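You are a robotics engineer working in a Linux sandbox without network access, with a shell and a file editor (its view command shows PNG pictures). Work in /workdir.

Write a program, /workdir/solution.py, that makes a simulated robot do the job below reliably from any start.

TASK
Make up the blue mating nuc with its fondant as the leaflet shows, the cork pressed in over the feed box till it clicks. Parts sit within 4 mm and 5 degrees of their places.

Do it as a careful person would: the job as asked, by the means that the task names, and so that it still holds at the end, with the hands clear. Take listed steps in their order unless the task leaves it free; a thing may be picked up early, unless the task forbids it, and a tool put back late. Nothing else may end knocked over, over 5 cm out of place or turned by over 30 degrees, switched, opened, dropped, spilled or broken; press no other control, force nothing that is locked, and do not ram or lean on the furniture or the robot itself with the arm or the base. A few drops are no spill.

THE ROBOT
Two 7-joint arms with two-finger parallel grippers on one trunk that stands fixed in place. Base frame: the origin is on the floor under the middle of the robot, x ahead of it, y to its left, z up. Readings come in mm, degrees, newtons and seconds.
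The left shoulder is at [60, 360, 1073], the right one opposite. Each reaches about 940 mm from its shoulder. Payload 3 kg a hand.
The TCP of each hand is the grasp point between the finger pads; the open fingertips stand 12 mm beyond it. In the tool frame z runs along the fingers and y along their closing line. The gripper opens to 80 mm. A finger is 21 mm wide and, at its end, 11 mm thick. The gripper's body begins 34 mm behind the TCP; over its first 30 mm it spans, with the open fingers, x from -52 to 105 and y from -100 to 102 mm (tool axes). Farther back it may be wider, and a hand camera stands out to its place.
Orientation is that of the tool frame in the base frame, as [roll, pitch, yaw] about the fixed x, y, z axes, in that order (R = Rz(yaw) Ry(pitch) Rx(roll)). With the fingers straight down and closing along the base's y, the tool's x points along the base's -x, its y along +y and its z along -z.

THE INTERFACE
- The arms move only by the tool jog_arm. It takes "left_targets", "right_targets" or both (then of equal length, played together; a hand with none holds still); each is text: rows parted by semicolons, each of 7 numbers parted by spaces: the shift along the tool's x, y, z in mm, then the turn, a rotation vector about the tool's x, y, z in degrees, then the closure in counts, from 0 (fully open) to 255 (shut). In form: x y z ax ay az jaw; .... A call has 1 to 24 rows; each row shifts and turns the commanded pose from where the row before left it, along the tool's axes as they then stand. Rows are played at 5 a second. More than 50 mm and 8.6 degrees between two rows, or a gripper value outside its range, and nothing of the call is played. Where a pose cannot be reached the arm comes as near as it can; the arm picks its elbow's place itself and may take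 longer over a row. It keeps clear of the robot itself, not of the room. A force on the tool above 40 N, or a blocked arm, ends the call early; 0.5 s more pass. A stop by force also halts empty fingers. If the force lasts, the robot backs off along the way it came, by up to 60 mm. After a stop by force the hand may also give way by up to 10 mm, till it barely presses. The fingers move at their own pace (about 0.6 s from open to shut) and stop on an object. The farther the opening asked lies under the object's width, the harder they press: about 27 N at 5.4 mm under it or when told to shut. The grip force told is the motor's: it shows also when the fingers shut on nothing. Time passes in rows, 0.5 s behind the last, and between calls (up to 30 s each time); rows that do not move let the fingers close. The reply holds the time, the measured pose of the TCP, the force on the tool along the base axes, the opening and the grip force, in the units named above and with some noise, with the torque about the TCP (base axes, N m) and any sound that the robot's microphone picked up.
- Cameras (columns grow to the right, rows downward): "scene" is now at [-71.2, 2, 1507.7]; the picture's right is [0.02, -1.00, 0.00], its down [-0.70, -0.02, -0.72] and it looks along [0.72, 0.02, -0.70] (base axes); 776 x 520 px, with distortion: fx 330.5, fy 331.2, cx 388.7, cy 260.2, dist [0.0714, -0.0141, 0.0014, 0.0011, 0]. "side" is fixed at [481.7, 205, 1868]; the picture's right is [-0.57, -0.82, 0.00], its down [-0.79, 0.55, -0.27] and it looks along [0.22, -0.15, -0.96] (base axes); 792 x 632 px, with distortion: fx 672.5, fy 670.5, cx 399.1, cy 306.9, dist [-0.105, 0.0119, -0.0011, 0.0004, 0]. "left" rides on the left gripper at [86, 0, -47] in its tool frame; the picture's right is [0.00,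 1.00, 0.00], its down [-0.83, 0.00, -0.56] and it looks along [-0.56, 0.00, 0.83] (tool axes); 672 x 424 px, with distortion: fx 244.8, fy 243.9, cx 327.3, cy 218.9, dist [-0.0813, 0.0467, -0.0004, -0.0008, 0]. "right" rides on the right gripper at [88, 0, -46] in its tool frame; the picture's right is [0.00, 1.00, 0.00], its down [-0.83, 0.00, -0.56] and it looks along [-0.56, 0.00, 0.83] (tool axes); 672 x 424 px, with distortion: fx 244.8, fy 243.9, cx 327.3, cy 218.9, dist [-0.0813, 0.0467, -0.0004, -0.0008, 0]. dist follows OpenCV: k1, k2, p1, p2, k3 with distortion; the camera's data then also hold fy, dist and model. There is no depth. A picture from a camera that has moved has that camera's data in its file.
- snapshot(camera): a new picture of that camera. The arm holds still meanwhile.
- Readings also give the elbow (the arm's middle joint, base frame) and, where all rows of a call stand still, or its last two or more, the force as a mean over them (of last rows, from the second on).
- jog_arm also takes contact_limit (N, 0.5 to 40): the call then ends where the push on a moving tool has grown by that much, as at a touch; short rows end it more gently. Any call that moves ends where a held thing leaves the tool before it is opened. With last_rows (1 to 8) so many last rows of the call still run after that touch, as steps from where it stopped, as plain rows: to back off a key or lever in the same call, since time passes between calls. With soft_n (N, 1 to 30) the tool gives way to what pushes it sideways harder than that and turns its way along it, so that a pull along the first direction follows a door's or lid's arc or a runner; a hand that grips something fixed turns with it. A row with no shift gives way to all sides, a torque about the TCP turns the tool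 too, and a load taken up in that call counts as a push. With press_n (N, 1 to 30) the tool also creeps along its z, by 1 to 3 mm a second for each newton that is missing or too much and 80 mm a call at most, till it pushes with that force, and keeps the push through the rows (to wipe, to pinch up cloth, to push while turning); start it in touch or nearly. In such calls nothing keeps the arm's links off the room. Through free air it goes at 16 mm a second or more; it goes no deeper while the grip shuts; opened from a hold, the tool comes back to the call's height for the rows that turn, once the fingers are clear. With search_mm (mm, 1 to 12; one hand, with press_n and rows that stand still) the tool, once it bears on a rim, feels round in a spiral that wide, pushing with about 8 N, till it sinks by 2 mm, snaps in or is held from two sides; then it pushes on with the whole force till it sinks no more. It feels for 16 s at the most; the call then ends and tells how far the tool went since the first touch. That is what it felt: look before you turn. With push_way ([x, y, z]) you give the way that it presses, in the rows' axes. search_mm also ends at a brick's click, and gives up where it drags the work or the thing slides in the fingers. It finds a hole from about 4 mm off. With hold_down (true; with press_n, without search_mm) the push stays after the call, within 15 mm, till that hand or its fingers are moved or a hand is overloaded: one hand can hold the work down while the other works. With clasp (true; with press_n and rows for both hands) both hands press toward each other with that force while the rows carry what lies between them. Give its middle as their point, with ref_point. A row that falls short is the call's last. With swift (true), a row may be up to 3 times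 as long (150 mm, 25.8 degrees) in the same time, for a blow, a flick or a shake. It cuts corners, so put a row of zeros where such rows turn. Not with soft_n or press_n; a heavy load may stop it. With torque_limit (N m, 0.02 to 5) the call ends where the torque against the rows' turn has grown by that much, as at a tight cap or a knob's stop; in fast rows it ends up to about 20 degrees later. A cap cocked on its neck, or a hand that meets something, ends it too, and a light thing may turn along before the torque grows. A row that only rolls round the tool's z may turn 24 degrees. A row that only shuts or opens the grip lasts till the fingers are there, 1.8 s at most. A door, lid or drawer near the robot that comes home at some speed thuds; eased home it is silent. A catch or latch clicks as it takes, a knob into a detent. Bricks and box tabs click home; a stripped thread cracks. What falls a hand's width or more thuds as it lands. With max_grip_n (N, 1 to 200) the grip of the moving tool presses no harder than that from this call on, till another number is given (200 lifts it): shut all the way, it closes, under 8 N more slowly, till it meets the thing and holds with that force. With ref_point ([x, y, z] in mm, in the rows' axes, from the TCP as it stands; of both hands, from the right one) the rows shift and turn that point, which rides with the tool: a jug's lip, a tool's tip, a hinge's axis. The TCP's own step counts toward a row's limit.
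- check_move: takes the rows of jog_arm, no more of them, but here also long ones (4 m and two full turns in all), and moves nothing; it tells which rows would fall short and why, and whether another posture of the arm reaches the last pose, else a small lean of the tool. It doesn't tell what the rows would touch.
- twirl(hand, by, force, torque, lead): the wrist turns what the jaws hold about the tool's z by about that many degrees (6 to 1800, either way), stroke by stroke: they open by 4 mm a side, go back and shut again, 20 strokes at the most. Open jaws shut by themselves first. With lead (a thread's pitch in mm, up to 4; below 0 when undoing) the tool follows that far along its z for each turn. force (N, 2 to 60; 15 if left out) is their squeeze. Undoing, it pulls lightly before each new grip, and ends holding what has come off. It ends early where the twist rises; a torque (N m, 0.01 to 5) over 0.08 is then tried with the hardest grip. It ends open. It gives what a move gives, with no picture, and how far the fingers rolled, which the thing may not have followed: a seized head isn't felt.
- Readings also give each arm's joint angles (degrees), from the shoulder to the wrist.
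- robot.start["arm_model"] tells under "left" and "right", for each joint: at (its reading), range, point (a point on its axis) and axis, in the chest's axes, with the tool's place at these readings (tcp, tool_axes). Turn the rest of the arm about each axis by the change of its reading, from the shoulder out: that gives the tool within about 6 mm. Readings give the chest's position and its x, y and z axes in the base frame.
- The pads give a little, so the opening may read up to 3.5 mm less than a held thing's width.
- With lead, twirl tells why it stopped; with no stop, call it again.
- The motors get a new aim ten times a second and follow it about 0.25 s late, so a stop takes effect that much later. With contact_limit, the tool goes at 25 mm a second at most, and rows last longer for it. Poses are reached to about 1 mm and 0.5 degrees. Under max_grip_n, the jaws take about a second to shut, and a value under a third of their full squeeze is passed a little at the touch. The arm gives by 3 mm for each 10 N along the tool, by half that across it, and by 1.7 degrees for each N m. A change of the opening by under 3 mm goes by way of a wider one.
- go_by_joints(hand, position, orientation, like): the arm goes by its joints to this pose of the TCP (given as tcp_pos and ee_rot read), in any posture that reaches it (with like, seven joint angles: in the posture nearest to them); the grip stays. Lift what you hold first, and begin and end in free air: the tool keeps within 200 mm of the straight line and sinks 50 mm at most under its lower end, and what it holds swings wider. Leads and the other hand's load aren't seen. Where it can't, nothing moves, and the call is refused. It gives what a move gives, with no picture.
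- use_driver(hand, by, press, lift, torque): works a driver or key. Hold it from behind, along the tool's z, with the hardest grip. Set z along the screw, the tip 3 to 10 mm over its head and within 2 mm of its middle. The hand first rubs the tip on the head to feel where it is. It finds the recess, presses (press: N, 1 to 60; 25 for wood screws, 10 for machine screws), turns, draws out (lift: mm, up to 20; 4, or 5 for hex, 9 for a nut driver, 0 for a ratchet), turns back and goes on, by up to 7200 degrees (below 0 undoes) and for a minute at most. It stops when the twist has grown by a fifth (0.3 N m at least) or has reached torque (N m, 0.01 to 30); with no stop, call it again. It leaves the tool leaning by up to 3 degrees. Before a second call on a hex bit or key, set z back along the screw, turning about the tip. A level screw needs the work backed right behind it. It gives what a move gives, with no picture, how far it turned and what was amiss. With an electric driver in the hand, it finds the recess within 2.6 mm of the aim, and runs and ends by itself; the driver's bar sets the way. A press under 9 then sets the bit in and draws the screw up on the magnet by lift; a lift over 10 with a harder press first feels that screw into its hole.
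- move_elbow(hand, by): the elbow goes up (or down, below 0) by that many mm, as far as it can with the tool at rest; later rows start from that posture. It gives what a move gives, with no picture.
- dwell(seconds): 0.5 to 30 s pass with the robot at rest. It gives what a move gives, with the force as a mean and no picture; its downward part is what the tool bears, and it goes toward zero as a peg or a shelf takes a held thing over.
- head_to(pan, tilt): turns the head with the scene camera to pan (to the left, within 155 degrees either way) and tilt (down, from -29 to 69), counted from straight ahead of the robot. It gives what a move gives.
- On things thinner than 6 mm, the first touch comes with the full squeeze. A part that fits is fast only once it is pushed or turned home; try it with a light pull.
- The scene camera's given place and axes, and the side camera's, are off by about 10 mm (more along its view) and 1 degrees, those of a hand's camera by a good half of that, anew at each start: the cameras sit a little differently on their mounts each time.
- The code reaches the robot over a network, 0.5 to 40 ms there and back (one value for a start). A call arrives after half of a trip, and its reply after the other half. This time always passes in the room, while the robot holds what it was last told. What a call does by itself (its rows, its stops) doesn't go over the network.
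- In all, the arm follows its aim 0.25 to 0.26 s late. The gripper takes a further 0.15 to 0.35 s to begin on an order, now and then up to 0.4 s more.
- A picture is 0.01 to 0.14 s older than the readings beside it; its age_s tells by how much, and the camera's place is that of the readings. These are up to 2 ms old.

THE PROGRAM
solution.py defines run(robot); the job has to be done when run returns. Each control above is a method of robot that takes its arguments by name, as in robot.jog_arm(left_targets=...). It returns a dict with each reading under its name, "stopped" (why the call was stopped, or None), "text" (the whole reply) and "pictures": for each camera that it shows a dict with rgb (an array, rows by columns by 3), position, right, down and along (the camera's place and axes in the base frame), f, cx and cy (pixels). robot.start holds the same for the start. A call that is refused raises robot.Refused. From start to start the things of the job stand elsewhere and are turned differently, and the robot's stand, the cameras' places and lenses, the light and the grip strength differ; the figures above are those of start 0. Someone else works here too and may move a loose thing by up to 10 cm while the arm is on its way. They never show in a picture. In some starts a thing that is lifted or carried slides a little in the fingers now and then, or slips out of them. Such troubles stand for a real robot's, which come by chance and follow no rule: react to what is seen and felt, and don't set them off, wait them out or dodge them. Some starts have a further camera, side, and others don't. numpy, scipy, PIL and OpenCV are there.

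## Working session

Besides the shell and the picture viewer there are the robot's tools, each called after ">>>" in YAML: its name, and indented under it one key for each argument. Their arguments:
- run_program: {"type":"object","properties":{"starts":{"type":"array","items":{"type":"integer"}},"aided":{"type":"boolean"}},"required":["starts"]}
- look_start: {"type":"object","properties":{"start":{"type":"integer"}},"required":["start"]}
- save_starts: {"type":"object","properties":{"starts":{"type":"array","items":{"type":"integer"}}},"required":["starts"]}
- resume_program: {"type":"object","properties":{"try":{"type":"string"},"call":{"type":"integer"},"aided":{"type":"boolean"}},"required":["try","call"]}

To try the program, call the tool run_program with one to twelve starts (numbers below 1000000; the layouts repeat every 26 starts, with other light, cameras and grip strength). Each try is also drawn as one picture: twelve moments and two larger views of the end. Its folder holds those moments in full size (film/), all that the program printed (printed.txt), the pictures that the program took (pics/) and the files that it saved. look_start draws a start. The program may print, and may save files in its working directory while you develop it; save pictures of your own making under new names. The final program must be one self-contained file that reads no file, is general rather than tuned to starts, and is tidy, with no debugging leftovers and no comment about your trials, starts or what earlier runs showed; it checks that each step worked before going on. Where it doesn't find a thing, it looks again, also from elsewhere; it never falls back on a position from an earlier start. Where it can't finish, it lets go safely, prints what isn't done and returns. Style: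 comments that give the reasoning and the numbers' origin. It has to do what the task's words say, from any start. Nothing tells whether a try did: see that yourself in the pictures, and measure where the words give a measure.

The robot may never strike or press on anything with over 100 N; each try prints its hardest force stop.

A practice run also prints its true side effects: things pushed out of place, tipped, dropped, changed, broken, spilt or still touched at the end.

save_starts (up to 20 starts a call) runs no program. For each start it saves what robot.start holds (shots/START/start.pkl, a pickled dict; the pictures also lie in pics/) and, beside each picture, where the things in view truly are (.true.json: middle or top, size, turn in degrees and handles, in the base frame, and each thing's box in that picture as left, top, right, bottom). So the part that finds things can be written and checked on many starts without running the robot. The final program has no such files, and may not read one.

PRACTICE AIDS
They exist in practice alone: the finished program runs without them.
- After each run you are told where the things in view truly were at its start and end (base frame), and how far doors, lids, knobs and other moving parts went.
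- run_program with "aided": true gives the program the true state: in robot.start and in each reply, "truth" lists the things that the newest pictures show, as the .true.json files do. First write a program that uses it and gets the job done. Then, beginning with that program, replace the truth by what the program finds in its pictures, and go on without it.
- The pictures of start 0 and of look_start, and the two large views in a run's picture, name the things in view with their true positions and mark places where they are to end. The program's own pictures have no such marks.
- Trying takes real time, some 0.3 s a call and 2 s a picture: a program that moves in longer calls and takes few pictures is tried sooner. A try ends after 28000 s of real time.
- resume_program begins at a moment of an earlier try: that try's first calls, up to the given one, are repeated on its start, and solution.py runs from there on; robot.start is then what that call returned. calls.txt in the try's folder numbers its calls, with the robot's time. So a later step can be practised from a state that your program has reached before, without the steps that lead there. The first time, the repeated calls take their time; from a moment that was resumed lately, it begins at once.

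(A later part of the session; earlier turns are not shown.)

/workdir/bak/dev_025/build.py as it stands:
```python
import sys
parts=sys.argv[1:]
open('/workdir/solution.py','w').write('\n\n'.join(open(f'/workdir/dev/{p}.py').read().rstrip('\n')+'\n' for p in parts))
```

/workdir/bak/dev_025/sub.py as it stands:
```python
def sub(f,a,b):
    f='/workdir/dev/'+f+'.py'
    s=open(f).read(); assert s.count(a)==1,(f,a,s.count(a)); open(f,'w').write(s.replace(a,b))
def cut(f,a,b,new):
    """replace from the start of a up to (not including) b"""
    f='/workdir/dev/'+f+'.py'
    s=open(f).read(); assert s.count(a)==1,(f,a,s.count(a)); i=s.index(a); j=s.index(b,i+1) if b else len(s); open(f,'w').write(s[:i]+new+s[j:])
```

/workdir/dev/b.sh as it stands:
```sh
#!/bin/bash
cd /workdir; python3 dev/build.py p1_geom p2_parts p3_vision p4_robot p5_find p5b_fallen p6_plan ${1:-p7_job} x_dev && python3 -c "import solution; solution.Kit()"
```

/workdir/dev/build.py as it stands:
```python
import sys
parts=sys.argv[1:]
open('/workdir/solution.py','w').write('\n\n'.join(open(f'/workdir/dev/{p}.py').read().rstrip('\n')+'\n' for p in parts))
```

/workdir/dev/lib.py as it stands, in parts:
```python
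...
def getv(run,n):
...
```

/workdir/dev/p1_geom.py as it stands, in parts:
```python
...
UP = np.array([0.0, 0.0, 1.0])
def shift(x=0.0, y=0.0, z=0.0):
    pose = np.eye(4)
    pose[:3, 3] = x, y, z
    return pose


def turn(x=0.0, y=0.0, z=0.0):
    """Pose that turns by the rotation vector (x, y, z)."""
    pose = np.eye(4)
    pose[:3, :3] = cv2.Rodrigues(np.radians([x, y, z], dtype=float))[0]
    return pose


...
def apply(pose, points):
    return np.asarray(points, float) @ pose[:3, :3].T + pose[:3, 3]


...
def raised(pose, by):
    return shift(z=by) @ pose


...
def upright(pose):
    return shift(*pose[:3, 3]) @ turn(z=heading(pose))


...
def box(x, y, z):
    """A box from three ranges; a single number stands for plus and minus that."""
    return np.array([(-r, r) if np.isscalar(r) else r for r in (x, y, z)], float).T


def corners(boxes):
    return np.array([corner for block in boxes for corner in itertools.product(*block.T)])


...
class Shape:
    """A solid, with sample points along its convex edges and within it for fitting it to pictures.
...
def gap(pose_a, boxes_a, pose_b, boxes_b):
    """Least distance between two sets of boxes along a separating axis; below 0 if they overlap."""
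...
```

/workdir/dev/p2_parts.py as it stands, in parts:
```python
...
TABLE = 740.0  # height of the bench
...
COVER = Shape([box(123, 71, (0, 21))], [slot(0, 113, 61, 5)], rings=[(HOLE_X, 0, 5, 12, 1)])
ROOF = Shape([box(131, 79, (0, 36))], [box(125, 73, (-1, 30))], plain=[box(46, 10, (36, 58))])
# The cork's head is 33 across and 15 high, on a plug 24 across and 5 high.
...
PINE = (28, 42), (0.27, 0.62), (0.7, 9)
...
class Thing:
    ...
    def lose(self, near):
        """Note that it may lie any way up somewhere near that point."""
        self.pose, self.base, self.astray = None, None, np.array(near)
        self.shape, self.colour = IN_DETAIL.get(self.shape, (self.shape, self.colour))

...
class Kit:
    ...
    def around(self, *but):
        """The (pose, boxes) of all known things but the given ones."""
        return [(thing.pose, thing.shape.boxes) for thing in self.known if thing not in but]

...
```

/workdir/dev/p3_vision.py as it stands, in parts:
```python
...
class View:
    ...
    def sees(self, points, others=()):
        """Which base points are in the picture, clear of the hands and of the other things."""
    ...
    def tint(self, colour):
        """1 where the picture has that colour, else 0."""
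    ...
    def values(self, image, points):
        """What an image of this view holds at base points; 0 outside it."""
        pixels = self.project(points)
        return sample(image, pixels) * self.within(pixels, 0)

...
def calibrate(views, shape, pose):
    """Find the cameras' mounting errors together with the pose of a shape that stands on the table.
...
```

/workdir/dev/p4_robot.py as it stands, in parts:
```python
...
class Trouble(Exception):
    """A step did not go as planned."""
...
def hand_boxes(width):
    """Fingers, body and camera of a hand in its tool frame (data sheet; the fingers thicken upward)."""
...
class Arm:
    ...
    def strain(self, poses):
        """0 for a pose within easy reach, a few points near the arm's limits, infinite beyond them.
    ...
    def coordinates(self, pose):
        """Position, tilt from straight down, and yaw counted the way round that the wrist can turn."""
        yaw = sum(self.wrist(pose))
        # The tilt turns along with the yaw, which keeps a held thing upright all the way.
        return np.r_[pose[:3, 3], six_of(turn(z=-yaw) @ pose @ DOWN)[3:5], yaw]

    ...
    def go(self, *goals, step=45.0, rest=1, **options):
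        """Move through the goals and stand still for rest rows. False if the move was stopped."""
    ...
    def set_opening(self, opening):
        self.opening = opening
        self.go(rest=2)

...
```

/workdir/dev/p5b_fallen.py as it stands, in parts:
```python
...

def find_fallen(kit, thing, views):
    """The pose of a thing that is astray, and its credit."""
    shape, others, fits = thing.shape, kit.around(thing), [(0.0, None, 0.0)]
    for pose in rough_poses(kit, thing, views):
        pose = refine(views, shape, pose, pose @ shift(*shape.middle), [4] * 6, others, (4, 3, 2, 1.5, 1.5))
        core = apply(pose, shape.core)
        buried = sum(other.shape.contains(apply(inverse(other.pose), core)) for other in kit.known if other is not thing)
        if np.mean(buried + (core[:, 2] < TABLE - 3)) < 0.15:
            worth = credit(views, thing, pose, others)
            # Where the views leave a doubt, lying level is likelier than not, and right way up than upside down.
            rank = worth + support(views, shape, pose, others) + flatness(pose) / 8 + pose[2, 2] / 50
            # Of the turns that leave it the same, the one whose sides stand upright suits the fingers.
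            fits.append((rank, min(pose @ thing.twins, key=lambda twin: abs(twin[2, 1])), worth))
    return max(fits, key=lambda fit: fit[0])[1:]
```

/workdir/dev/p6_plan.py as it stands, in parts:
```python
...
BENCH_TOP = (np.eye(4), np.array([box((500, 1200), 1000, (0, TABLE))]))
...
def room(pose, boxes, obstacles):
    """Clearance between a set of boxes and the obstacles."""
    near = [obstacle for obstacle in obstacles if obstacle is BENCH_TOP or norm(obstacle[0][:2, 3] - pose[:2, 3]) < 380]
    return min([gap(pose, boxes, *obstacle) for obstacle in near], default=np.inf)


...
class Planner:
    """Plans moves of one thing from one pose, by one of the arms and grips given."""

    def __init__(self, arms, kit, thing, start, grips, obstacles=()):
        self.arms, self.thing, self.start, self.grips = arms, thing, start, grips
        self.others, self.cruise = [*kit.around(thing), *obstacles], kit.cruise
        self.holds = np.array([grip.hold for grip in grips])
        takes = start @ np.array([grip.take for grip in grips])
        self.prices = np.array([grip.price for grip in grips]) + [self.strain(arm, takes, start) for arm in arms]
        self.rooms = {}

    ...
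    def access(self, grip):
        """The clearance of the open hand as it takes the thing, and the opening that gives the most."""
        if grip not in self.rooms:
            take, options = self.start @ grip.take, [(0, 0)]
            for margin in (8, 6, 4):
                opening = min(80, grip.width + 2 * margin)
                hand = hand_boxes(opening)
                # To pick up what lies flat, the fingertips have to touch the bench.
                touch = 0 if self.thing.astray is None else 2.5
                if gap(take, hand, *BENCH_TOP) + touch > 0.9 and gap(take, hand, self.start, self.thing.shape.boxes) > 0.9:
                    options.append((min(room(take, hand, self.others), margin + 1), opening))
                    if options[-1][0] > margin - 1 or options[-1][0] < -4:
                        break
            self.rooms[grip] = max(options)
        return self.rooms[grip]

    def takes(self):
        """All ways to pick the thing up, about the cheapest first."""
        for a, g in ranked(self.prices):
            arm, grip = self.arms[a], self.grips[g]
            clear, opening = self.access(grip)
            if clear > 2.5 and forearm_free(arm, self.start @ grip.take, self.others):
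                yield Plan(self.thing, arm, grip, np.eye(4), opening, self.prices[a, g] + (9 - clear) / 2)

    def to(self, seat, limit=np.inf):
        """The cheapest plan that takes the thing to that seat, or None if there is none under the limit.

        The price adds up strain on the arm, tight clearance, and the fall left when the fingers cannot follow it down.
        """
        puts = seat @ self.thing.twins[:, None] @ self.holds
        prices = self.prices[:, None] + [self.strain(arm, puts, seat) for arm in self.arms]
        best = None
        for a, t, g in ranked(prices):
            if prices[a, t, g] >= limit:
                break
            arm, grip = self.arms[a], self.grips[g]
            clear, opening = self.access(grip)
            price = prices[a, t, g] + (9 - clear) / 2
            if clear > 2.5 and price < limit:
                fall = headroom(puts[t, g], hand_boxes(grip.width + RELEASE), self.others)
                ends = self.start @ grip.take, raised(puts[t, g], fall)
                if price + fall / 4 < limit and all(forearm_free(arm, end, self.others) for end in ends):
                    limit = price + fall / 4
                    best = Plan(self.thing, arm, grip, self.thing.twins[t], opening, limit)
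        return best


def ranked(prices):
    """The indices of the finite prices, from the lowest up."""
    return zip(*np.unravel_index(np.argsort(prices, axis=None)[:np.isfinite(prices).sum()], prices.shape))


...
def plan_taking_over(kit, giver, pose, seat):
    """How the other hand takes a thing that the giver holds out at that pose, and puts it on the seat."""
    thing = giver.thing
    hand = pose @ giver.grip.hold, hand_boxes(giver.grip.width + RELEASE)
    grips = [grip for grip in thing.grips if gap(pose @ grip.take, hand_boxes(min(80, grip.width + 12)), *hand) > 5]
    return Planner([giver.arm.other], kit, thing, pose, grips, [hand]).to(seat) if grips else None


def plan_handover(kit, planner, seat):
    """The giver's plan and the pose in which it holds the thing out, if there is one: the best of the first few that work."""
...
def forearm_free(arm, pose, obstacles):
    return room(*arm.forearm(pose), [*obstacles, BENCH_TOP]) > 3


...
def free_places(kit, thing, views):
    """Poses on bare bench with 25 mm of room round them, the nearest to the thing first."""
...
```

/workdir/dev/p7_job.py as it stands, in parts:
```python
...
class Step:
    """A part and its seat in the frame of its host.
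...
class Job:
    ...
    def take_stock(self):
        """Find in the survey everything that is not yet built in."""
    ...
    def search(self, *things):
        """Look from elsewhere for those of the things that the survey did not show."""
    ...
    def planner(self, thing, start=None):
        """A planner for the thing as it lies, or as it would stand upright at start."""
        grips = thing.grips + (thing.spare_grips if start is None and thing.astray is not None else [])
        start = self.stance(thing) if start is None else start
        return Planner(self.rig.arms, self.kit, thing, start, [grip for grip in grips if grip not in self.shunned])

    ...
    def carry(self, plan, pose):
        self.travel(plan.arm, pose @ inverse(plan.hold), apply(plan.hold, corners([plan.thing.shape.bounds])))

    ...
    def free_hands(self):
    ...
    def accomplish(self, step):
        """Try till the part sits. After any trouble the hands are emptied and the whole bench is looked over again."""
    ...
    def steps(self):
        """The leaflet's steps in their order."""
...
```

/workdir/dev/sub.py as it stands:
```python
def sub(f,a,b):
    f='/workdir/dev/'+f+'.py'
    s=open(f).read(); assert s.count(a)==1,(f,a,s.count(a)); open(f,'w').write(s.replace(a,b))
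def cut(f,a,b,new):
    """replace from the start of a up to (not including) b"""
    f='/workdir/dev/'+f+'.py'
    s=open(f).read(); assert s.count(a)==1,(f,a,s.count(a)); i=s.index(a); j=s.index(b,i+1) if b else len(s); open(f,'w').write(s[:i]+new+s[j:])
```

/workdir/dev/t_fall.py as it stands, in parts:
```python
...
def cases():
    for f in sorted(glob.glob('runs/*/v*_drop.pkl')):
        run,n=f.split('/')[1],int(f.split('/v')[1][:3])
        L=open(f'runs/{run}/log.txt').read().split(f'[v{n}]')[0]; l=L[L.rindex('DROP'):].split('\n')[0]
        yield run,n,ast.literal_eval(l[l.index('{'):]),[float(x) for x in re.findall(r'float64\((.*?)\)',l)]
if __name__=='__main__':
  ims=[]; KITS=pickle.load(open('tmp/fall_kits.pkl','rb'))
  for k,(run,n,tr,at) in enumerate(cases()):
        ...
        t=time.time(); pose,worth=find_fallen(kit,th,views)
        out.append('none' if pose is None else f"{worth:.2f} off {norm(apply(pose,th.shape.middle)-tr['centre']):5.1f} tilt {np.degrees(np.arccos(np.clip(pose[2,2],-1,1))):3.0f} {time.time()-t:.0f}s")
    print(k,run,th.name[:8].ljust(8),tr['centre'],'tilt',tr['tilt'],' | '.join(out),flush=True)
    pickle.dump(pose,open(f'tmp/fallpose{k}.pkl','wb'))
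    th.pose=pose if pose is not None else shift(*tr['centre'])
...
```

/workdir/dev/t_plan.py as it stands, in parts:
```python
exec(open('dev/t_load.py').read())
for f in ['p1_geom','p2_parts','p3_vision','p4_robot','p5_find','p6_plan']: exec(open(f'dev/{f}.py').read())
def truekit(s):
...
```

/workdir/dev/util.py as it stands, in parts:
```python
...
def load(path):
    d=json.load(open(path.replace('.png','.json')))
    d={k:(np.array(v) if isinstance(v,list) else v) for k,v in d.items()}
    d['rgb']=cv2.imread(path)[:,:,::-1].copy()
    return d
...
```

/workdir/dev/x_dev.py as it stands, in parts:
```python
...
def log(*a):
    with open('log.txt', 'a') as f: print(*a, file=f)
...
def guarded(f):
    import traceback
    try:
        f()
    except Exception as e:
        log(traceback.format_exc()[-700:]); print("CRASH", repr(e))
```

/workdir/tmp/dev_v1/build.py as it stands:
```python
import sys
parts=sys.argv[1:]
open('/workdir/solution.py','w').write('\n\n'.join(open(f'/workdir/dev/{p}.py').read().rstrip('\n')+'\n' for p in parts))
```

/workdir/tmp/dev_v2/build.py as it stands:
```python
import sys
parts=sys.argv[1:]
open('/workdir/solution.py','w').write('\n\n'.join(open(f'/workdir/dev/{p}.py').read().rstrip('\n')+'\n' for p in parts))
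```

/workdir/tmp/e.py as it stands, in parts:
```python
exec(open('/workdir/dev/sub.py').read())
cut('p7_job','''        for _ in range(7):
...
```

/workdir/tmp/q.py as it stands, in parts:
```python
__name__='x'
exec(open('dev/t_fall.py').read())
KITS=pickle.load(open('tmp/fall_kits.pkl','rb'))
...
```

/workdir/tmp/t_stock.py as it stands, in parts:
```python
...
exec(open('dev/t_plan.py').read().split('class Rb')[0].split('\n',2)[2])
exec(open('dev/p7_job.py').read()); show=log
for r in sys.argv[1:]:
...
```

```bash
cd /workdir; export OMP_NUM_THREADS=1
python3 - <<'E'
exec(open('/workdir/dev/sub.py').read())
sub('p2_parts',"""ROOF = Shape([box(131, 79, (0, 36))], [box(125, 73, (-1, 30))], plain=[box(46, 10, (36, 58))])""",
"""HANDLE = Shape([box(46, 10, (36, 58))])
ROOF = Shape([box(131, 79, (0, 36))], [box(125, 73, (-1, 30))], plain=list(HANDLE.boxes))""")
sub('p5b_fallen','''def find_fallen(kit''','''def handle_shows(views, pose, others):
    """Whether there is wood wherever the roof's handle would be in sight (-1 to 1): white on white, its edges tell too little."""
    core, screens = apply(pose, HANDLE.core), [*others, (pose, ROOF.boxes[:-1])]
    shown = np.concatenate([view.values(view.tint(PINE), core)[view.sees(core, screens)] for view in views])
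    return (2 * shown.sum() - len(shown)) / (len(shown) + 30)


def find_fallen(kit''')
sub('p5b_fallen','''pose[2, 2] / 50
''','''pose[2, 2] / 50
            rank += handle_shows(views, pose, others) / 3 if thing is kit.roof else 0
''')
E
(python3 dev/t_fall.py 5 24 20  > tmp/f1.txt 2>&1 & OUT=tmp/b.png python3 dev/t_fall.py 13 31 > tmp/f2.txt 2>&1; wait); cat tmp/f1.txt tmp/f2.txt
cat > dev/t_rec.py <<'E'
exec(open('dev/t_fall.py').read().split("if __name__")[0])
exec(open('dev/p7_job.py').read())
class Rb: pass
rb=Rb();rb.start=pickle.load(open('shots/0/start.pkl','rb'))
KITS=pickle.load(open('tmp/fall_kits.pkl','rb'))
def d(p): return 'none' if not p else '%s%s p%.0f w%.0f o%.0f'%(p.arm.side[0].upper(),np.round(p.arm.coordinates(p.at@p.grip.take)[3:]).astype(int),p.price,p.grip.width,p.opening)
for k,(run,n,tr,at) in enumerate(cases()):
    if len(sys.argv)>1 and str(k) not in sys.argv[1:] or k in (9,16): continue
    V,kit,th=getv(run,n)
    for t,p in zip(kit.things,KITS[k]): t.pose=p
    job=Job(rb); job.kit=kit; job.survey=V[:2]
    th.lose(at); th.pose=pickle.load(open(f'tmp/fallpose{k}.pkl','rb'))
    # parts dropped earlier are ignored
    step={s.thing:s for s in job.steps()}[th]
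    if th is kit.cork: step=Step(th,kit.nuc,shift(70,0,120),[5])
    t0=time.time(); ng=len(th.spare_grips); t1=time.time()
    pl=job.planner(th); p=pl.to(step.entry,60); t2=time.time()
    if p: p.at=th.pose
    first=next(pl.takes(),None)
    if first: first.at=th.pose
    out=f'{k} {th.name[:8]:8} tilt {tr["tilt"]:3} grips {ng} {t1-t0:.0f}s | direct {d(p)} {t2-t1:.0f}s | take {d(first)}'
    if not p or p.price>14:
        t=time.time(); h=plan_handover(kit,pl,step.entry); 
        if h:
            g,pose=h; g.at=th.pose; tk=plan_taking_over(kit,g,pose,step.entry); tk.at=pose; a=d(g); g.at=pose
            out+=f' | hand {a} -> {d(g)} taker {d(tk)}'
        else: out+=' | NO HANDOVER'
        out+=f' {time.time()-t:.0f}s'
    print(re.sub(r' +',' ',out),flush=True)
E
(timeout 500 python3 dev/t_rec.py $(seq 0 15) > tmp/f1.txt 2>&1 & timeout 500 python3 dev/t_rec.py $(seq 17 31) > tmp/f2.txt 2>&1; wait); cat tmp/f1.txt tmp/f2.txt
```

```text
5 027_start151 roof     [765.0, 134.0, 836.0] tilt 44 0.90 off   0.7 tilt  43 22s
20 029_start155 roof     [849.0, 187.0, 770.0] tilt 170 0.58 off   1.3 tilt 172 19s
24 030_start157 roof     [777.0, 179.0, 840.0] tilt 92 0.57 off   0.7 tilt  92 19s
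13 028_start153 roof     [717.0, 8.0, 870.0] tilt 14 0.54 off   0.9 tilt  14 22s
31 031_start161 roof     [690.0, 3.0, 888.0] tilt 1 0.85 off   0.3 tilt   1 21s
0 entrance tilt 87 grips 924 0s | direct none 0s | take none | NO HANDOVER 0s
1 queen ex tilt 90 grips 664 0s | direct none 0s | take none | NO HANDOVER 0s
2 comb fra tilt 0 grips 890 1s | direct L[ 0 0 -4] p11 w20 o28 1s | take L[ 0 0 -184] p11 w20 o28
3 fondant tilt 180 grips 1156 0s | direct R[ 0 0 107] p0 w42 o58 0s | take R[ 0 0 107] p0 w42 o58
4 feed box tilt 90 grips 1076 2s | direct R[ 0 60 -76] p14 w2 o18 0s | take R[ 0 60 -76] p6 w2 o18 | NO HANDOVER 1s
5 roof tilt 44 grips 1332 2s | direct none 0s | take none | NO HANDOVER 0s
6 entrance tilt 8 grips 924 0s | direct none 3s | take none | NO HANDOVER 0s
7 queen ex tilt 90 grips 664 0s | direct none 0s | take none | NO HANDOVER 0s
8 vent scr tilt 90 grips 1112 0s | direct none 0s | take none | NO HANDOVER 0s
10 fondant tilt 0 grips 1156 0s | direct none 1s | take none | NO HANDOVER 0s
11 cork tilt 0 grips 408 1s | direct R[ 1 -14 8] p8 w33 o41 0s | take R[ 1 -14 8] p8 w33 o41
12 inner co tilt 0 grips 988 2s | direct R[ 0 0 -12] p4 w10 o26 0s | take R[ 0 0 -12] p4 w10 o26
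13 roof tilt 14 grips 1332 2s | direct L[-11 -29 -94] p4 w20 o36 0s | take L[-11 -29 -94] p4 w20 o36
14 entrance tilt 90 grips 924 0s | direct none 0s | take none | NO HANDOVER 0s
15 queen ex tilt 90 grips 664 0s | direct none 0s | take none | NO HANDOVER 0s
17 comb fra tilt 92 grips 890 1s | direct none 0s | take L[-2 -1 -8] p7 w10 o26 | hand R[-2 -1 -8] p8 w6 o22 -> R[ 44 -17 6] p8 w6 o22 taker L[-43 -9 -10] p3 w20 o36 6s
18 fondant tilt 81 grips 1156 0s | direct none 0s | take R[-18 24 121] p9 w50 o66 | hand R[-18 24 121] p9 w50 o66 -> R[ 23 50 -80] p9 w50 o66 taker L[-54 -37 0] p2 w42 o58 1s
19 feed box tilt 0 grips 1076 2s | direct R[ 0 0 12] p5 w2 o18 0s | take R[ 0 0 12] p5 w2 o18
20 roof tilt 170 grips 1332 2s | direct none 0s | take L[ 0 8 30] p11 w6 o22 | hand L[ 0 8 30] p11 w6 o22 -> L[ 0 90 90] p11 w6 o22 taker R[ 90 0 -15] p3 w20 o36 6s
21 entrance tilt 90 grips 924 0s | direct none 0s | take L[ -2 0 -97] p10 w56 o72 | hand L[ -2 0 -97] p10 w56 o72 -> L[-38 39 75] p10 w56 o72 taker R[ 38 -34 17] p82 w3 o19 13s
22 queen ex tilt 90 grips 664 0s | direct none 0s | take L[ 46 12 -169] p11 w3 o19 | hand L[ 46 12 -169] p11 w3 o19 -> L[ 21 -36 -97] p11 w3 o19 taker R[-21 -26 95] p1 w3 o19 5s
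23 cork tilt 0 grips 408 1s | direct none 1s | take none | NO HANDOVER 0s
24 roof tilt 92 grips 1332 2s | direct none 0s | take L[ -2 -25 -77] p10 w36 o52 | hand L[ -2 -25 -77] p10 w36 o52 -> L[ 42 27 -190] p10 w36 o52 taker R[ 33 -37 25] p0 w20 o36 2s
25 entrance tilt 90 grips 924 0s | direct none 0s | take none | NO HANDOVER 0s
26 queen ex tilt 5 grips 664 0s | direct R[ 3 -3 11] p0 w3 o19 0s | take R[ 3 -3 11] p0 w3 o19
27 comb fra tilt 75 grips 890 1s | direct none 0s | take L[-13 0 -25] p10 w20 o28 | hand L[-13 -15 -23] p8 w20 o36 -> L[ 22 -43 -98] p8 w20 o36 taker R[-22 -43 98] p0 w20 o36 0s
28 fondant tilt 0 grips 1156 0s | direct R[ 0 15 -34] p12 w40 o48 1s | take R[ 0 30 -34] p9 w40 o56
29 cork tilt 90 grips 408 1s | direct none 0s | take none | NO HANDOVER 0s
30 feed box tilt 90 grips 1076 2s | direct R[ 0 -30 13] p14 w2 o14 0s | take R[ 0 0 13] p6 w68 o80 | hand R[ 0 0 13] p6 w68 o80 -> R[ 22 43 -82] p6 w68 o80 taker L[ 22 -38 -97] p86 w2 o18 22s
31 roof tilt 1 grips 1332 2s | direct R[ 1 1 92] p0 w20 o36 0s | take L[ -1 -1 -88] p0 w20 o36
```

```bash
cd /workdir; grep -l "slipped\|leaves\|left the" runs/0*/log.txt | while read f; do echo "$f: $(grep -m2 -i 'TROUBLE.*slip\|STOP.*\(held\|left the\|slip\)' $f | cut -c1-150 | tr '\n' '|')"; done; ls runs | tr '\n' ' '
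```

```text
runs/013_start76/log.txt:   STOP left row 7 (left hand): the held thing left the tool [819.5 291.2 978.6] goal [624.6 141.3 954. ] [-1.3, -2.3, 1.9]|TROUBLE roof the part slipped out|
runs/020_start118/log.txt:   STOP left row 13 (left hand): the held thing left the tool [631.5   2.5 894.3] goal [632.6   4.6 873.2] [0.4, -0.8, -1.6]|TROUBLE comb frame the part slipped out t 551.7|
runs/020_start123/log.txt:   STOP right row 10 (right hand): the held thing left the tool [663.8 -28.1 969.9] goal [664.4 -28.5 969.8] [0.6, 0.3, 0.0]|TROUBLE fondant block the part slipped out t 335.1|
runs/021_start136/log.txt:   STOP left row 8 (left hand): the held thing left the tool [805.6 103.4 973.9] goal [631.6 -71.  957. ] [-1.7, -0.7, -0.9]|TROUBLE roof the part slipped out t 741.8|
runs/024_start139/log.txt:   STOP right row 6 (right hand): the held thing left the tool [637.2  10.3 947.6] goal [636.8  11.3 950.5] [-0.4, 1.0, -0.1]|  STOP left row 14 (left hand): the held thing left the tool [661.7 167.1 892. ] goal [661.4 162.8 873.7] [-0.2, 0.1, 0.4]|
runs/025_start150/log.txt:   STOP left row 14 (left hand): the held thing left the tool [672.6  26.4 964.8] goal [657.6   7.4 951. ] [0.2, -1.6, 0.1]|TROUBLE roof the part slipped out t 576.7|
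runs/025_start158/log.txt:   STOP left row 15 (left hand): the held thing left the tool [646.9  71.  987.6] goal [646.9 -24.  972. ] [-1.4, -0.5, 0.1]|TROUBLE comb frame the part slipped out t 449.7|
003_start0 004_start0 005_start0 006_start0 007_start0 008_start1 008_start10 008_start18 008_start2 008_start22 008_start3 008_start8 008_start9 009_start11 010_start11 011_start11 012_start30 012_start32 012_start48 012_start50 013_start56 013_start58 013_start74 013_start76 014_start100 014_start101 014_start102 014_start103 014_start104 014_start105 014_start106 014_start107 014_start108 014_start109 014_start110 014_start111 015_start110 016_start110 017_start110 018_start112 018_start113 018_start114 018_start115 018_start116 018_start117 019_start114 020_start118 020_start119 020_start120 020_start121 020_start122 020_start123 020_start124 020_start125 020_start126 020_start127 020_start128 020_start129 021_start130 021_start131 021_start132 021_start133 021_start134 021_start135 021_start136 021_start137 021_start138 021_start140 021_start141 021_start142 022_start136 023_start136 024_start139 024_start143 024_start144 024_start145 024_start146 024_start147 024_start148 024_start152 024_start154 024_start156 024_start160 024_start162 025_start149 025_start150 025_start151 025_start153 025_start155 025_start157 025_start158 025_start159 025_start161 025_start163 025_start164 025_start174 026_start136 027_start151 028_start153 029_start155 030_start157 031_start161 
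```

```bash
cd /workdir; export OMP_NUM_THREADS=1
python3 - <<'E'
exec(open('/workdir/dev/sub.py').read())
sub('p6_plan','''    """Plans moves of one thing from one pose, by one of the arms and grips given."""
''','''    """Plans moves of one thing from one pose, by one of the arms and grips given. obstacles are in the way only at the start."""
''')
sub('p6_plan','''        self.others, self.cruise = [*kit.around(thing), *obstacles], kit.cruise
''','''        self.others, self.cruise = kit.around(thing), kit.cruise
        self.neighbours = [*self.others, *obstacles]
''')
sub('p6_plan','''min(room(take, hand, self.others), margin + 1)''','''min(room(take, hand, self.neighbours), margin + 1)''')
sub('p6_plan','''forearm_free(arm, self.start @ grip.take, self.others):
                yield''','''forearm_free(arm, self.start @ grip.take, self.neighbours):
                yield''')
sub('p6_plan','''                ends = self.start @ grip.take, raised(puts[t, g], fall)
                if price + fall / 4 < limit and all(forearm_free(arm, end, self.others) for end in ends):''',
'''                ends = (self.start @ grip.take, self.neighbours), (raised(puts[t, g], fall), self.others)
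                if price + fall / 4 < limit and all(forearm_free(arm, *end) for end in ends):''')
E
cat > tmp/d1.py <<'E'
exec(open('dev/t_rec.py').read().split("for k,(run")[0])
import collections
for k,(run,n,tr,at) in enumerate(cases()):
    if str(k) not in sys.argv[1:]: continue
    V,kit,th=getv(run,n)
    for t,p in zip(kit.things,KITS[k]): t.pose=p
    job=Job(rb); job.kit=kit
    th.lose(at); th.pose=pickle.load(open(f'tmp/fallpose{k}.pkl','rb'))
    pl=job.planner(th); C=collections.Counter()
    for a,g in ranked(pl.prices):
        arm,grip=pl.arms[a],pl.grips[g]; take=th.pose@grip.take; hand=hand_boxes(grip.width+8)
        why=[t.name for t in kit.known if t is not th and gap(take,hand,t.pose,t.shape.boxes)<2.5]
        if gap(take,hand,*BENCH_TOP)<-1.6: why.append('bench')
        if not why: why=['forearm' if not forearm_free(arm,take,pl.others) else 'ok? %s'%(pl.access(grip),)]
        C[tuple(why)]+=1
    print(k,th.name,np.isfinite(pl.prices).sum(1),th.pose[:3].round(2).tolist(),C.most_common(8))
E
python3 tmp/d1.py 5 0 14 25 1 15 7 8; python3 dev/t_rec.py 21 30 4
```

```text
0 entrance gate [131   0] [[0.02, 0.24, -0.97, 750.63], [-0.12, 0.96, 0.23, 244.22], [0.99, 0.11, 0.05, 745.05]] [(('nuc', 'comb frame', 'comb frame', 'frame stand', 'bench'), 53), (('nuc', 'comb frame', 'comb frame', 'comb frame', 'frame stand', 'bench'), 23), (('nuc', 'roof', 'comb frame', 'comb frame', 'frame stand', 'bench'), 19), (('nuc', 'roof', 'comb frame', 'frame stand', 'bench'), 18), (('nuc', 'comb frame', 'comb frame', 'frame stand'), 12), (('nuc', 'roof', 'frame stand', 'bench'), 2), (('nuc', 'comb frame', 'comb frame', 'comb frame', 'frame stand'), 2), (('nuc', 'roof', 'comb frame', 'frame stand'), 2)]
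1 queen excluder [0 0] [[0.0, 0.96, -0.28, 862.1], [-0.01, 0.28, 0.96, -11.2], [1.0, 0.0, 0.01, 767.92]] []
5 roof [115  90] [[0.01, -0.74, 0.68, 745.78], [0.98, 0.13, 0.12, 131.03], [-0.17, 0.66, 0.73, 815.34]] [(('nuc',), 150), (('nuc', 'frame stand'), 21), (('comb frame', 'frame stand'), 13), (('frame stand',), 11), (('comb frame', 'comb frame', 'frame stand'), 8), (('nuc', 'bench'), 2)]
7 queen excluder [0 0] [[-0.0, 0.21, 0.98, 772.49], [-0.01, -0.98, 0.21, 0.05], [1.0, -0.01, 0.01, 766.37]] []
8 vent screen [ 18 203] [[0.45, 0.77, 0.46, 742.63], [0.24, 0.39, -0.89, -112.11], [-0.86, 0.51, -0.01, 759.65]] [(('nuc', 'feed box', 'bench'), 95), (('nuc',), 45), (('nuc', 'bench'), 18), (('nuc', 'feed box'), 15), (('nuc', 'slotted block', 'bench'), 11), (('nuc', 'feed box', 'slotted block', 'bench'), 10), (('nuc', 'feed box', 'fondant block', 'bench'), 9), (('nuc', 'slotted block'), 7)]
14 entrance gate [110  14] [[0.0, -0.09, 1.0, 705.93], [0.0, -1.0, -0.09, 156.42], [1.0, 0.0, -0.0, 742.76]] [(('nuc', 'roof', 'bench'), 29), (('nuc', 'roof', 'slotted block', 'bench'), 28), (('nuc', 'roof', 'frame stand', 'bench'), 25), (('nuc', 'frame stand', 'bench'), 16), (('roof', 'slotted block', 'bench'), 10), (('nuc', 'roof'), 6), (('nuc', 'roof', 'slotted block'), 3), (('roof', 'slotted block'), 3)]
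15 queen excluder [0 0] [[0.0, 0.95, 0.3, 625.18], [-0.0, 0.3, -0.95, 104.41], [-1.0, 0.0, 0.0, 862.04]] []
25 entrance gate [89 87] [[0.37, -0.93, -0.06, 735.95], [0.02, -0.05, 1.0, -21.9], [-0.93, -0.37, -0.0, 752.81]] [(('nuc', 'bench'), 60), (('nuc', 'roof', 'comb frame', 'frame stand', 'bench'), 32), (('nuc', 'comb frame', 'frame stand', 'bench'), 17), (('nuc', 'queen excluder', 'bench'), 16), (('nuc', 'roof', 'comb frame', 'comb frame', 'frame stand', 'bench'), 14), (('nuc', 'frame stand', 'bench'), 11), (('nuc', 'roof', 'frame stand', 'bench'), 7), (('nuc', 'roof', 'bench'), 7)]
4 feed box tilt 90 grips 1076 2s | direct R[ 0 60 -76] p14 w2 o18 0s | take R[ 0 60 -76] p6 w2 o18 | NO HANDOVER 1s
21 entrance tilt 90 grips 924 0s | direct none 0s | take L[ -2 0 -97] p10 w56 o72 | hand L[ -2 0 -97] p10 w56 o72 -> L[-38 39 75] p10 w56 o72 taker R[ 40 -43 13] p8 w3 o19 2s
30 feed box tilt 90 grips 1076 2s | direct R[ 0 -30 13] p14 w2 o14 0s | take R[ 0 0 13] p6 w68 o80 | hand R[ 0 0 13] p6 w68 o80 -> R[ 22 43 -82] p6 w68 o80 taker L[ 22 -43 -98] p3 w2 o18 3s
```

```bash
cd /workdir; export OMP_NUM_THREADS=1; cp dev/x_exp.py dev/x_exp_collect.py
cat > dev/x_exp.py <<'E'
class Dropper(Job):
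    """Experiment: lets chosen parts topple on the free bench, then recovers."""
    def insert(self, plan, step):
        th, kit = plan.thing, self.kit
        if th in self.victims and step.host is not th.holder:
            self.victims.remove(th)
            th.pose = plan.origin
            spots = list(itertools.islice(free_places(kit, th, self.survey), 200)); th.pose = None
            spots = [p for p in spots if plan.arm.strain(raised(p, 60) @ plan.grip.hold) < 3 and p[0, 3] < 790] or [upright(plan.origin)]
            big = np.array([box(5, 5, (0, 50))])
            spot = max(spots, key=lambda p: min(150, room(p, big, kit.around())) + self.rng.uniform(0, 10))
            tilts = [(0, s * 48, 0) for s in (1, -1)] + ([(s * 48, 0, 0) for s in (1, -1)] if th.shape.size[0] > 30 else [])
            goals = [spot @ turn(z=z) @ turn(*t) for t in tilts for z in range(0, 360, 45)]
            goals = [raised(g, TABLE + (40 if th is not kit.cork else 110) - apply(g, corners([th.shape.bounds]))[:, 2].min()) for g in goals]
            goals = [g for g in goals if plan.arm.strain(g @ plan.grip.hold) < 4 and room(g @ plan.grip.hold, hand_boxes(80), kit.around() + [BENCH_TOP]) > 8
                     and room(g, th.shape.boxes, kit.around()) > 8 and forearm_free(plan.arm, g @ plan.grip.hold, kit.around())]
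            if goals:
                self.carry(plan, goals[self.rng.integers(len(goals))])
                plan.arm.set_opening(min(80, plan.grip.width + 40))
                plan.arm.go(plan.arm.aim @ shift(z=-60), step=15, rest=3)
                log("DROPPED", th.name, plan.arm.pose[:3, 3])
                raise Trouble("scripted drop")
            log("NO DROP", th.name)
        super().insert(plan, step)

    def build(self):
        self.calibrate(); self.take_stock(); kit = self.kit
        with contextlib.suppress(Trouble):
            self.search(*kit.things)
        self.rng = np.random.default_rng(int(kit.nuc.pose[0, 3] * 100))
        first = self.rng.random() < 0.5
        self.victims = [kit.gate, kit.feed_box, *kit.fondant] if first else [*kit.frames[:2], kit.cork, kit.roof]
        todo = self.victims + ([] if first else [kit.cover])
        for step in self.steps():
            if step.thing in todo:
                log("STEP", step.thing.name, "t", self.rig.last["time"])
                try:
                    self.accomplish(step)
                except Trouble as e:
                    log("GAVE UP", step.thing.name, e); self.free_hands()
                    if step.thing in (kit.feed_box, kit.cover): return

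def run(robot):
    guarded(Dropper(robot).run)
E
python3 dev/build.py p1_geom p2_parts p3_vision p4_robot p5_find p5b_fallen p6_plan p7_job x_dev x_exp && python3 -c "import solution; solution.Kit()"
```

```text
(no output)
```

>>> run_program:
  starts: [151,153,155,157,161,163]

```text
start 151: the program ran to its end; ended at 1137 s after 470 calls; force stops 0; side effects: none; picture: runs/032_start151/film.png
truly, at the start (base frame, mm): mating nuc middle [650.0, 62.0, 800.0], turned -94.0 degrees; comb frame middle [629.0, 421.0, 811.0], turned -76.0 degrees; comb frame middle [640.0, 378.0, 811.0], turned -76.0 degrees; comb frame middle [650.0, 334.0, 811.0], turned -76.0 degrees; comb frame middle [661.0, 290.0, 811.0], turned -76.0 degrees; entrance gate middle [816.0, 77.0, 801.0], turned -67.0 degrees; queen excluder middle [837.0, 26.0, 799.0], turned -67.0 degrees; vent screen middle [859.0, -25.0, 780.0], turned -67.0 degrees; feed box middle [619.0, -175.0, 790.0], turned -167.0 degrees; fondant block middle [735.0, -422.0, 783.0], turned 165.0 degrees; fondant block middle [716.0, -215.0, 783.0], turned -114.0 degrees; inner cover middle [832.0, -234.0, 750.0], turned -90.0 degrees; nuc roof middle [839.0, 292.0, 769.0], turned -90.0 degrees; cork middle [606.0, -307.0, 750.0], turned 24.0 degrees; frame stand middle [645.0, 356.0, 796.0], turned -76.0 degrees
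truly, at the end (base frame, mm): mating nuc middle [650.0, 62.0, 800.0], turned -94.0 degrees; comb frame middle [653.0, 619.0, 750.0], turned -146.0 degrees; comb frame middle [640.0, 378.0, 811.0], turned -76.0 degrees; comb frame middle [650.0, 334.0, 811.0], turned -76.0 degrees; comb frame middle [543.0, 609.0, 750.0], turned -21.0 degrees; entrance gate middle [815.0, 78.0, 801.0], turned -67.0 degrees; queen excluder middle [837.0, 27.0, 799.0], turned -67.0 degrees; vent screen middle [859.0, -27.0, 780.0], turned -67.0 degrees; feed box middle [619.0, -175.0, 790.0], turned -167.0 degrees; fondant block middle [735.0, -422.0, 783.0], turned 165.0 degrees; fondant block middle [716.0, -215.0, 783.0], turned -114.0 degrees; inner cover middle [650.0, 50.0, 870.0], turned -94.0 degrees; nuc roof middle [651.0, 50.0, 883.0], turned -94.0 degrees; cork middle [645.0, -19.0, 875.0], turned 172.0 degrees; comb honey pack middle [655.0, 722.0, 749.0], turned -85.0 degrees; brown gift box right inner wall middle [690.0, 853.0, 741.0], turned to -0.0 degrees (shut 90.0, open 0.0)
truly, parts that move: brown gift box right inner wall turns from 90 (shut) to 0 (open) degrees: -0 at the start, -0 to -0 on the way, -0 at the end
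Not in place: comb frame, comb frame, comb frame, comb frame, feed box, queen excluder, entrance gate, vent screen, fondant block, fondant block.

start 153: the program ran to its end; ended at 618 s after 238 calls; force stops 0; side effects: none; picture: runs/032_start153/film.png
truly, at the start (base frame, mm): mating nuc middle [645.0, -32.0, 800.0], turned -92.0 degrees; comb frame middle [651.0, 291.0, 811.0], turned -86.0 degrees; comb frame middle [654.0, 246.0, 811.0], turned -86.0 degrees; comb frame middle [658.0, 202.0, 811.0], turned -86.0 degrees; comb frame middle [661.0, 157.0, 811.0], turned -86.0 degrees; entrance gate middle [841.0, -1.0, 801.0], turned -104.0 degrees; queen excluder middle [828.0, -54.0, 799.0], turned -104.0 degrees; vent screen middle [815.0, -108.0, 780.0], turned -104.0 degrees; feed box middle [616.0, -255.0, 790.0], turned 25.0 degrees; fondant block middle [728.0, -304.0, 783.0], turned 29.0 degrees; fondant block middle [611.0, -384.0, 783.0], turned -44.0 degrees; inner cover middle [852.0, -376.0, 750.0], turned 92.0 degrees; nuc roof middle [845.0, 216.0, 769.0], turned -83.0 degrees; cork middle [723.0, -519.0, 750.0], turned -19.0 degrees; frame stand middle [656.0, 224.0, 796.0], turned -86.0 degrees; comb honey pack middle [655.0, 620.0, 749.0], turned -85.0 degrees
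truly, at the end (base frame, mm): mating nuc middle [645.0, -32.0, 800.0], turned -92.0 degrees; comb frame middle [651.0, 291.0, 811.0], turned -86.0 degrees; comb frame middle [654.0, 246.0, 811.0], turned -86.0 degrees; comb frame middle [658.0, 202.0, 811.0], turned -86.0 degrees; comb frame middle [661.0, 157.0, 811.0], turned -86.0 degrees; entrance gate middle [648.0, 69.0, 803.0], turned 88.0 degrees; queen excluder middle [828.0, -54.0, 799.0], turned -104.0 degrees; vent screen middle [815.0, -108.0, 780.0], turned -104.0 degrees; feed box middle [642.0, -115.0, 802.0], turned -92.0 degrees; fondant block middle [620.0, -112.0, 799.0], turned 87.0 degrees; fondant block middle [667.0, -115.0, 799.0], turned 87.0 degrees; inner cover middle [852.0, -376.0, 750.0], turned 92.0 degrees; nuc roof middle [845.0, 216.0, 769.0], turned -83.0 degrees; cork middle [723.0, -519.0, 750.0], turned -19.0 degrees; comb honey pack middle [655.0, 620.0, 749.0], turned -85.0 degrees; brown gift box right inner wall middle [690.0, 753.0, 741.0], turned to -0.0 degrees (shut 90.0, open 0.0)
truly, parts that move: brown gift box right inner wall turns from 90 (shut) to 0 (open) degrees: -0 at the start, -0 to -0 on the way, -0 at the end
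Not in place: roof, inner cover, comb frame, comb frame, comb frame, comb frame, queen excluder, vent screen, cork.

start 155: the program ran to its end; ended at 1802 s after 672 calls; force stops 0; side effects: nuc frame4 on the floor; picture: runs/032_start155/film.png
truly, at the start (base frame, mm): mating nuc middle [632.0, 57.0, 800.0], turned -87.0 degrees; comb frame middle [625.0, 411.0, 811.0], turned -93.0 degrees; comb frame middle [623.0, 366.0, 811.0], turned -93.0 degrees; comb frame middle [620.0, 321.0, 811.0], turned -93.0 degrees; comb frame middle [618.0, 277.0, 811.0], turned -93.0 degrees; entrance gate middle [828.0, 93.0, 801.0], turned -68.0 degrees; queen excluder middle [848.0, 42.0, 799.0], turned -68.0 degrees; vent screen middle [869.0, -10.0, 780.0], turned -68.0 degrees; feed box middle [677.0, -416.0, 790.0], turned -145.0 degrees; fondant block middle [600.0, -279.0, 783.0], turned -34.0 degrees; fondant block middle [686.0, -263.0, 783.0], turned 89.0 degrees; inner cover middle [843.0, -214.0, 750.0], turned -82.0 degrees; nuc roof middle [820.0, 314.0, 769.0], turned -90.0 degrees; cork middle [686.0, -150.0, 750.0], turned -13.0 degrees; frame stand middle [622.0, 344.0, 796.0], turned -93.0 degrees
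truly, at the end (base frame, mm): mating nuc middle [632.0, 57.0, 800.0], turned -87.0 degrees; comb frame middle [625.0, 411.0, 811.0], turned -93.0 degrees; comb frame middle [623.0, 366.0, 811.0], turned -93.0 degrees; comb frame middle [592.0, 596.0, 750.0], turned 20.0 degrees; comb frame middle [276.0, 1067.0, 10.0], turned 147.0 degrees; entrance gate middle [828.0, 93.0, 801.0], turned -68.0 degrees; queen excluder middle [848.0, 42.0, 799.0], turned -68.0 degrees; vent screen middle [869.0, -12.0, 780.0], turned -68.0 degrees; feed box middle [677.0, -416.0, 790.0], turned -145.0 degrees; fondant block middle [600.0, -279.0, 783.0], turned -34.0 degrees; fondant block middle [686.0, -263.0, 783.0], turned 89.0 degrees; inner cover middle [634.0, 45.0, 870.0], turned -86.0 degrees; nuc roof middle [632.0, 46.0, 883.0], turned -86.0 degrees; cork middle [639.0, -21.0, 875.0], turned -99.0 degrees; comb honey pack middle [655.0, 720.0, 749.0], turned -85.0 degrees; brown gift box right inner wall middle [690.0, 853.0, 741.0], turned to -0.0 degrees (shut 90.0, open 0.0)
truly, parts that move: brown gift box right inner wall turns from 90 (shut) to 0 (open) degrees: -0 at the start, -0 to -0 on the way, -0 at the end; brown gift box right wall top turns from 90 (shut) to 0 (open) degrees: -0 at the start, -0 to -0 on the way, -0 at the end
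Not in place: comb frame, comb frame, comb frame, comb frame, feed box, queen excluder, entrance gate, vent screen, fondant block, fondant block.

start 157: the program ran to its end; ended at 865 s after 359 calls; force stops 0; side effects: none; picture: runs/032_start157/film.png
truly, at the start (base frame, mm): mating nuc middle [644.0, 18.0, 800.0], turned -99.0 degrees; comb frame middle [630.0, 403.0, 811.0], turned -83.0 degrees; comb frame middle [635.0, 358.0, 811.0], turned -83.0 degrees; comb frame middle [641.0, 314.0, 811.0], turned -83.0 degrees; comb frame middle [647.0, 269.0, 811.0], turned -83.0 degrees; entrance gate middle [828.0, 118.0, 801.0], turned -87.0 degrees; queen excluder middle [830.0, 63.0, 799.0], turned -87.0 degrees; vent screen middle [833.0, 8.0, 780.0], turned -87.0 degrees; feed box middle [716.0, -277.0, 790.0], turned 15.0 degrees; fondant block middle [774.0, -409.0, 783.0], turned -121.0 degrees; fondant block middle [704.0, -171.0, 783.0], turned 179.0 degrees; inner cover middle [889.0, -185.0, 750.0], turned -84.0 degrees; nuc roof middle [860.0, 364.0, 769.0], turned -75.0 degrees; cork middle [609.0, -236.0, 750.0], turned -169.0 degrees; frame stand middle [638.0, 336.0, 796.0], turned -83.0 degrees; slotted block middle [830.0, 61.0, 753.0], turned -87.0 degrees
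truly, at the end (base frame, mm): mating nuc middle [644.0, 18.0, 800.0], turned -99.0 degrees; comb frame middle [630.0, 403.0, 811.0], turned -83.0 degrees; comb frame middle [635.0, 358.0, 811.0], turned -83.0 degrees; comb frame middle [641.0, 314.0, 811.0], turned -83.0 degrees; comb frame middle [647.0, 269.0, 811.0], turned -83.0 degrees; entrance gate middle [660.0, 118.0, 803.0], turned 81.0 degrees; queen excluder middle [830.0, 63.0, 799.0], turned -87.0 degrees; vent screen middle [833.0, 8.0, 780.0], turned -87.0 degrees; feed box middle [631.0, -64.0, 802.0], turned 81.0 degrees; fondant block middle [607.0, -58.0, 799.0], turned 82.0 degrees; fondant block middle [654.0, -66.0, 799.0], turned 81.0 degrees; inner cover middle [889.0, -185.0, 750.0], turned -84.0 degrees; nuc roof middle [860.0, 364.0, 769.0], turned -75.0 degrees; cork middle [609.0, -236.0, 750.0], turned -169.0 degrees; comb honey pack middle [656.0, 721.0, 749.0], turned -85.0 degrees; brown gift box right inner wall middle [690.0, 853.0, 741.0], turned to -0.0 degrees (shut 90.0, open 0.0)
truly, parts that move: brown gift box right inner wall turns from 90 (shut) to 0 (open) degrees: -0 at the start, -0 to -0 on the way, -0 at the end
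Not in place: roof, inner cover, comb frame, comb frame, comb frame, comb frame, queen excluder, vent screen, cork.

start 161: the program ran to its end; ended at 749 s after 290 calls; force stops 0; side effects: none; picture: runs/032_start161/film.png
truly, at the start (base frame, mm): mating nuc middle [638.0, -58.0, 800.0], turned -88.0 degrees; comb frame middle [666.0, 276.0, 811.0], turned -95.0 degrees; comb frame middle [662.0, 231.0, 811.0], turned -95.0 degrees; comb frame middle [658.0, 186.0, 811.0], turned -95.0 degrees; comb frame middle [653.0, 142.0, 811.0], turned -95.0 degrees; entrance gate middle [861.0, -9.0, 801.0], turned -81.0 degrees; queen excluder middle [870.0, -64.0, 799.0], turned -81.0 degrees; vent screen middle [879.0, -119.0, 780.0], turned -81.0 degrees; feed box middle [612.0, -350.0, 790.0], turned 173.0 degrees; fondant block middle [702.0, -247.0, 783.0], turned 72.0 degrees; fondant block middle [654.0, -472.0, 783.0], turned -83.0 degrees; inner cover middle [857.0, -339.0, 750.0], turned -91.0 degrees; nuc roof middle [839.0, 194.0, 769.0], turned -92.0 degrees; cork middle [735.0, -419.0, 750.0], turned 38.0 degrees; frame stand middle [660.0, 209.0, 796.0], turned -95.0 degrees; comb honey pack middle [655.0, 620.0, 749.0], turned -85.0 degrees
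truly, at the end (base frame, mm): mating nuc middle [638.0, -57.0, 800.0], turned -88.0 degrees; comb frame middle [666.0, 276.0, 811.0], turned -95.0 degrees; comb frame middle [662.0, 231.0, 811.0], turned -95.0 degrees; comb frame middle [658.0, 186.0, 811.0], turned -95.0 degrees; comb frame middle [653.0, 142.0, 811.0], turned -95.0 degrees; entrance gate middle [634.0, 45.0, 803.0], turned 92.0 degrees; queen excluder middle [870.0, -64.0, 799.0], turned -81.0 degrees; vent screen middle [879.0, -119.0, 780.0], turned -81.0 degrees; feed box middle [641.0, -140.0, 802.0], turned 92.0 degrees; fondant block middle [664.0, -137.0, 799.0], turned -88.0 degrees; fondant block middle [615.0, -140.0, 799.0], turned 91.0 degrees; inner cover middle [857.0, -339.0, 750.0], turned -91.0 degrees; nuc roof middle [839.0, 194.0, 769.0], turned -92.0 degrees; cork middle [735.0, -419.0, 750.0], turned 38.0 degrees; comb honey pack middle [655.0, 620.0, 749.0], turned -85.0 degrees; brown gift box right inner wall middle [690.0, 753.0, 741.0], turned to -0.0 degrees (shut 90.0, open 0.0)
truly, parts that move: brown gift box right inner wall turns from 90 (shut) to 0 (open) degrees: -0 at the start, -0 to -0 on the way, -0 at the end
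Not in place: roof, inner cover, comb frame, comb frame, comb frame, comb frame, queen excluder, vent screen, cork.

start 163: the program ran to its end; ended at 610 s after 244 calls; force stops 0; side effects: nuc cork on the floor; picture: runs/032_start163/film.png
truly, at the start (base frame, mm): mating nuc middle [654.0, 39.0, 800.0], turned -92.0 degrees; comb frame middle [668.0, 424.0, 811.0], turned -92.0 degrees; comb frame middle [667.0, 379.0, 811.0], turned -92.0 degrees; comb frame middle [665.0, 334.0, 811.0], turned -92.0 degrees; comb frame middle [663.0, 289.0, 811.0], turned -92.0 degrees; entrance gate middle [834.0, 33.0, 801.0], turned -71.0 degrees; queen excluder middle [852.0, -20.0, 799.0], turned -71.0 degrees; vent screen middle [871.0, -72.0, 780.0], turned -71.0 degrees; feed box middle [628.0, -155.0, 790.0], turned -87.0 degrees; fondant block middle [667.0, -250.0, 783.0], turned -162.0 degrees; fondant block middle [650.0, -325.0, 783.0], turned -70.0 degrees; inner cover middle [839.0, -295.0, 750.0], turned -110.0 degrees; nuc roof middle [855.0, 308.0, 769.0], turned -92.0 degrees; cork middle [632.0, -399.0, 750.0], turned 81.0 degrees; frame stand middle [666.0, 356.0, 796.0], turned -92.0 degrees; slotted block middle [853.0, -21.0, 753.0], turned -71.0 degrees
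truly, at the end (base frame, mm): mating nuc middle [654.0, 39.0, 800.0], turned -93.0 degrees; comb frame middle [668.0, 424.0, 811.0], turned -92.0 degrees; comb frame middle [667.0, 379.0, 811.0], turned -92.0 degrees; comb frame middle [665.0, 334.0, 811.0], turned -92.0 degrees; comb frame middle [663.0, 289.0, 811.0], turned -92.0 degrees; entrance gate middle [659.0, 141.0, 803.0], turned 87.0 degrees; queen excluder middle [852.0, -20.0, 799.0], turned -71.0 degrees; vent screen middle [871.0, -72.0, 780.0], turned -71.0 degrees; feed box middle [650.0, -43.0, 802.0], turned -92.0 degrees; fondant block middle [673.0, -43.0, 799.0], turned 88.0 degrees; fondant block middle [628.0, -41.0, 799.0], turned 87.0 degrees; inner cover middle [839.0, -295.0, 750.0], turned -110.0 degrees; nuc roof middle [855.0, 308.0, 769.0], turned -92.0 degrees; cork middle [516.0, -1618.0, 17.0], turned 106.0 degrees; comb honey pack middle [655.0, 720.0, 749.0], turned -85.0 degrees; brown gift box right inner wall middle [690.0, 853.0, 741.0], turned to -0.0 degrees (shut 90.0, open 0.0)
truly, parts that move: brown gift box right inner wall turns from 90 (shut) to 0 (open) degrees: -0 at the start, -0 to -0 on the way, -0 at the end
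Not in place: roof, inner cover, comb frame, comb frame, comb frame, comb frame, queen excluder, vent screen, cork.
```

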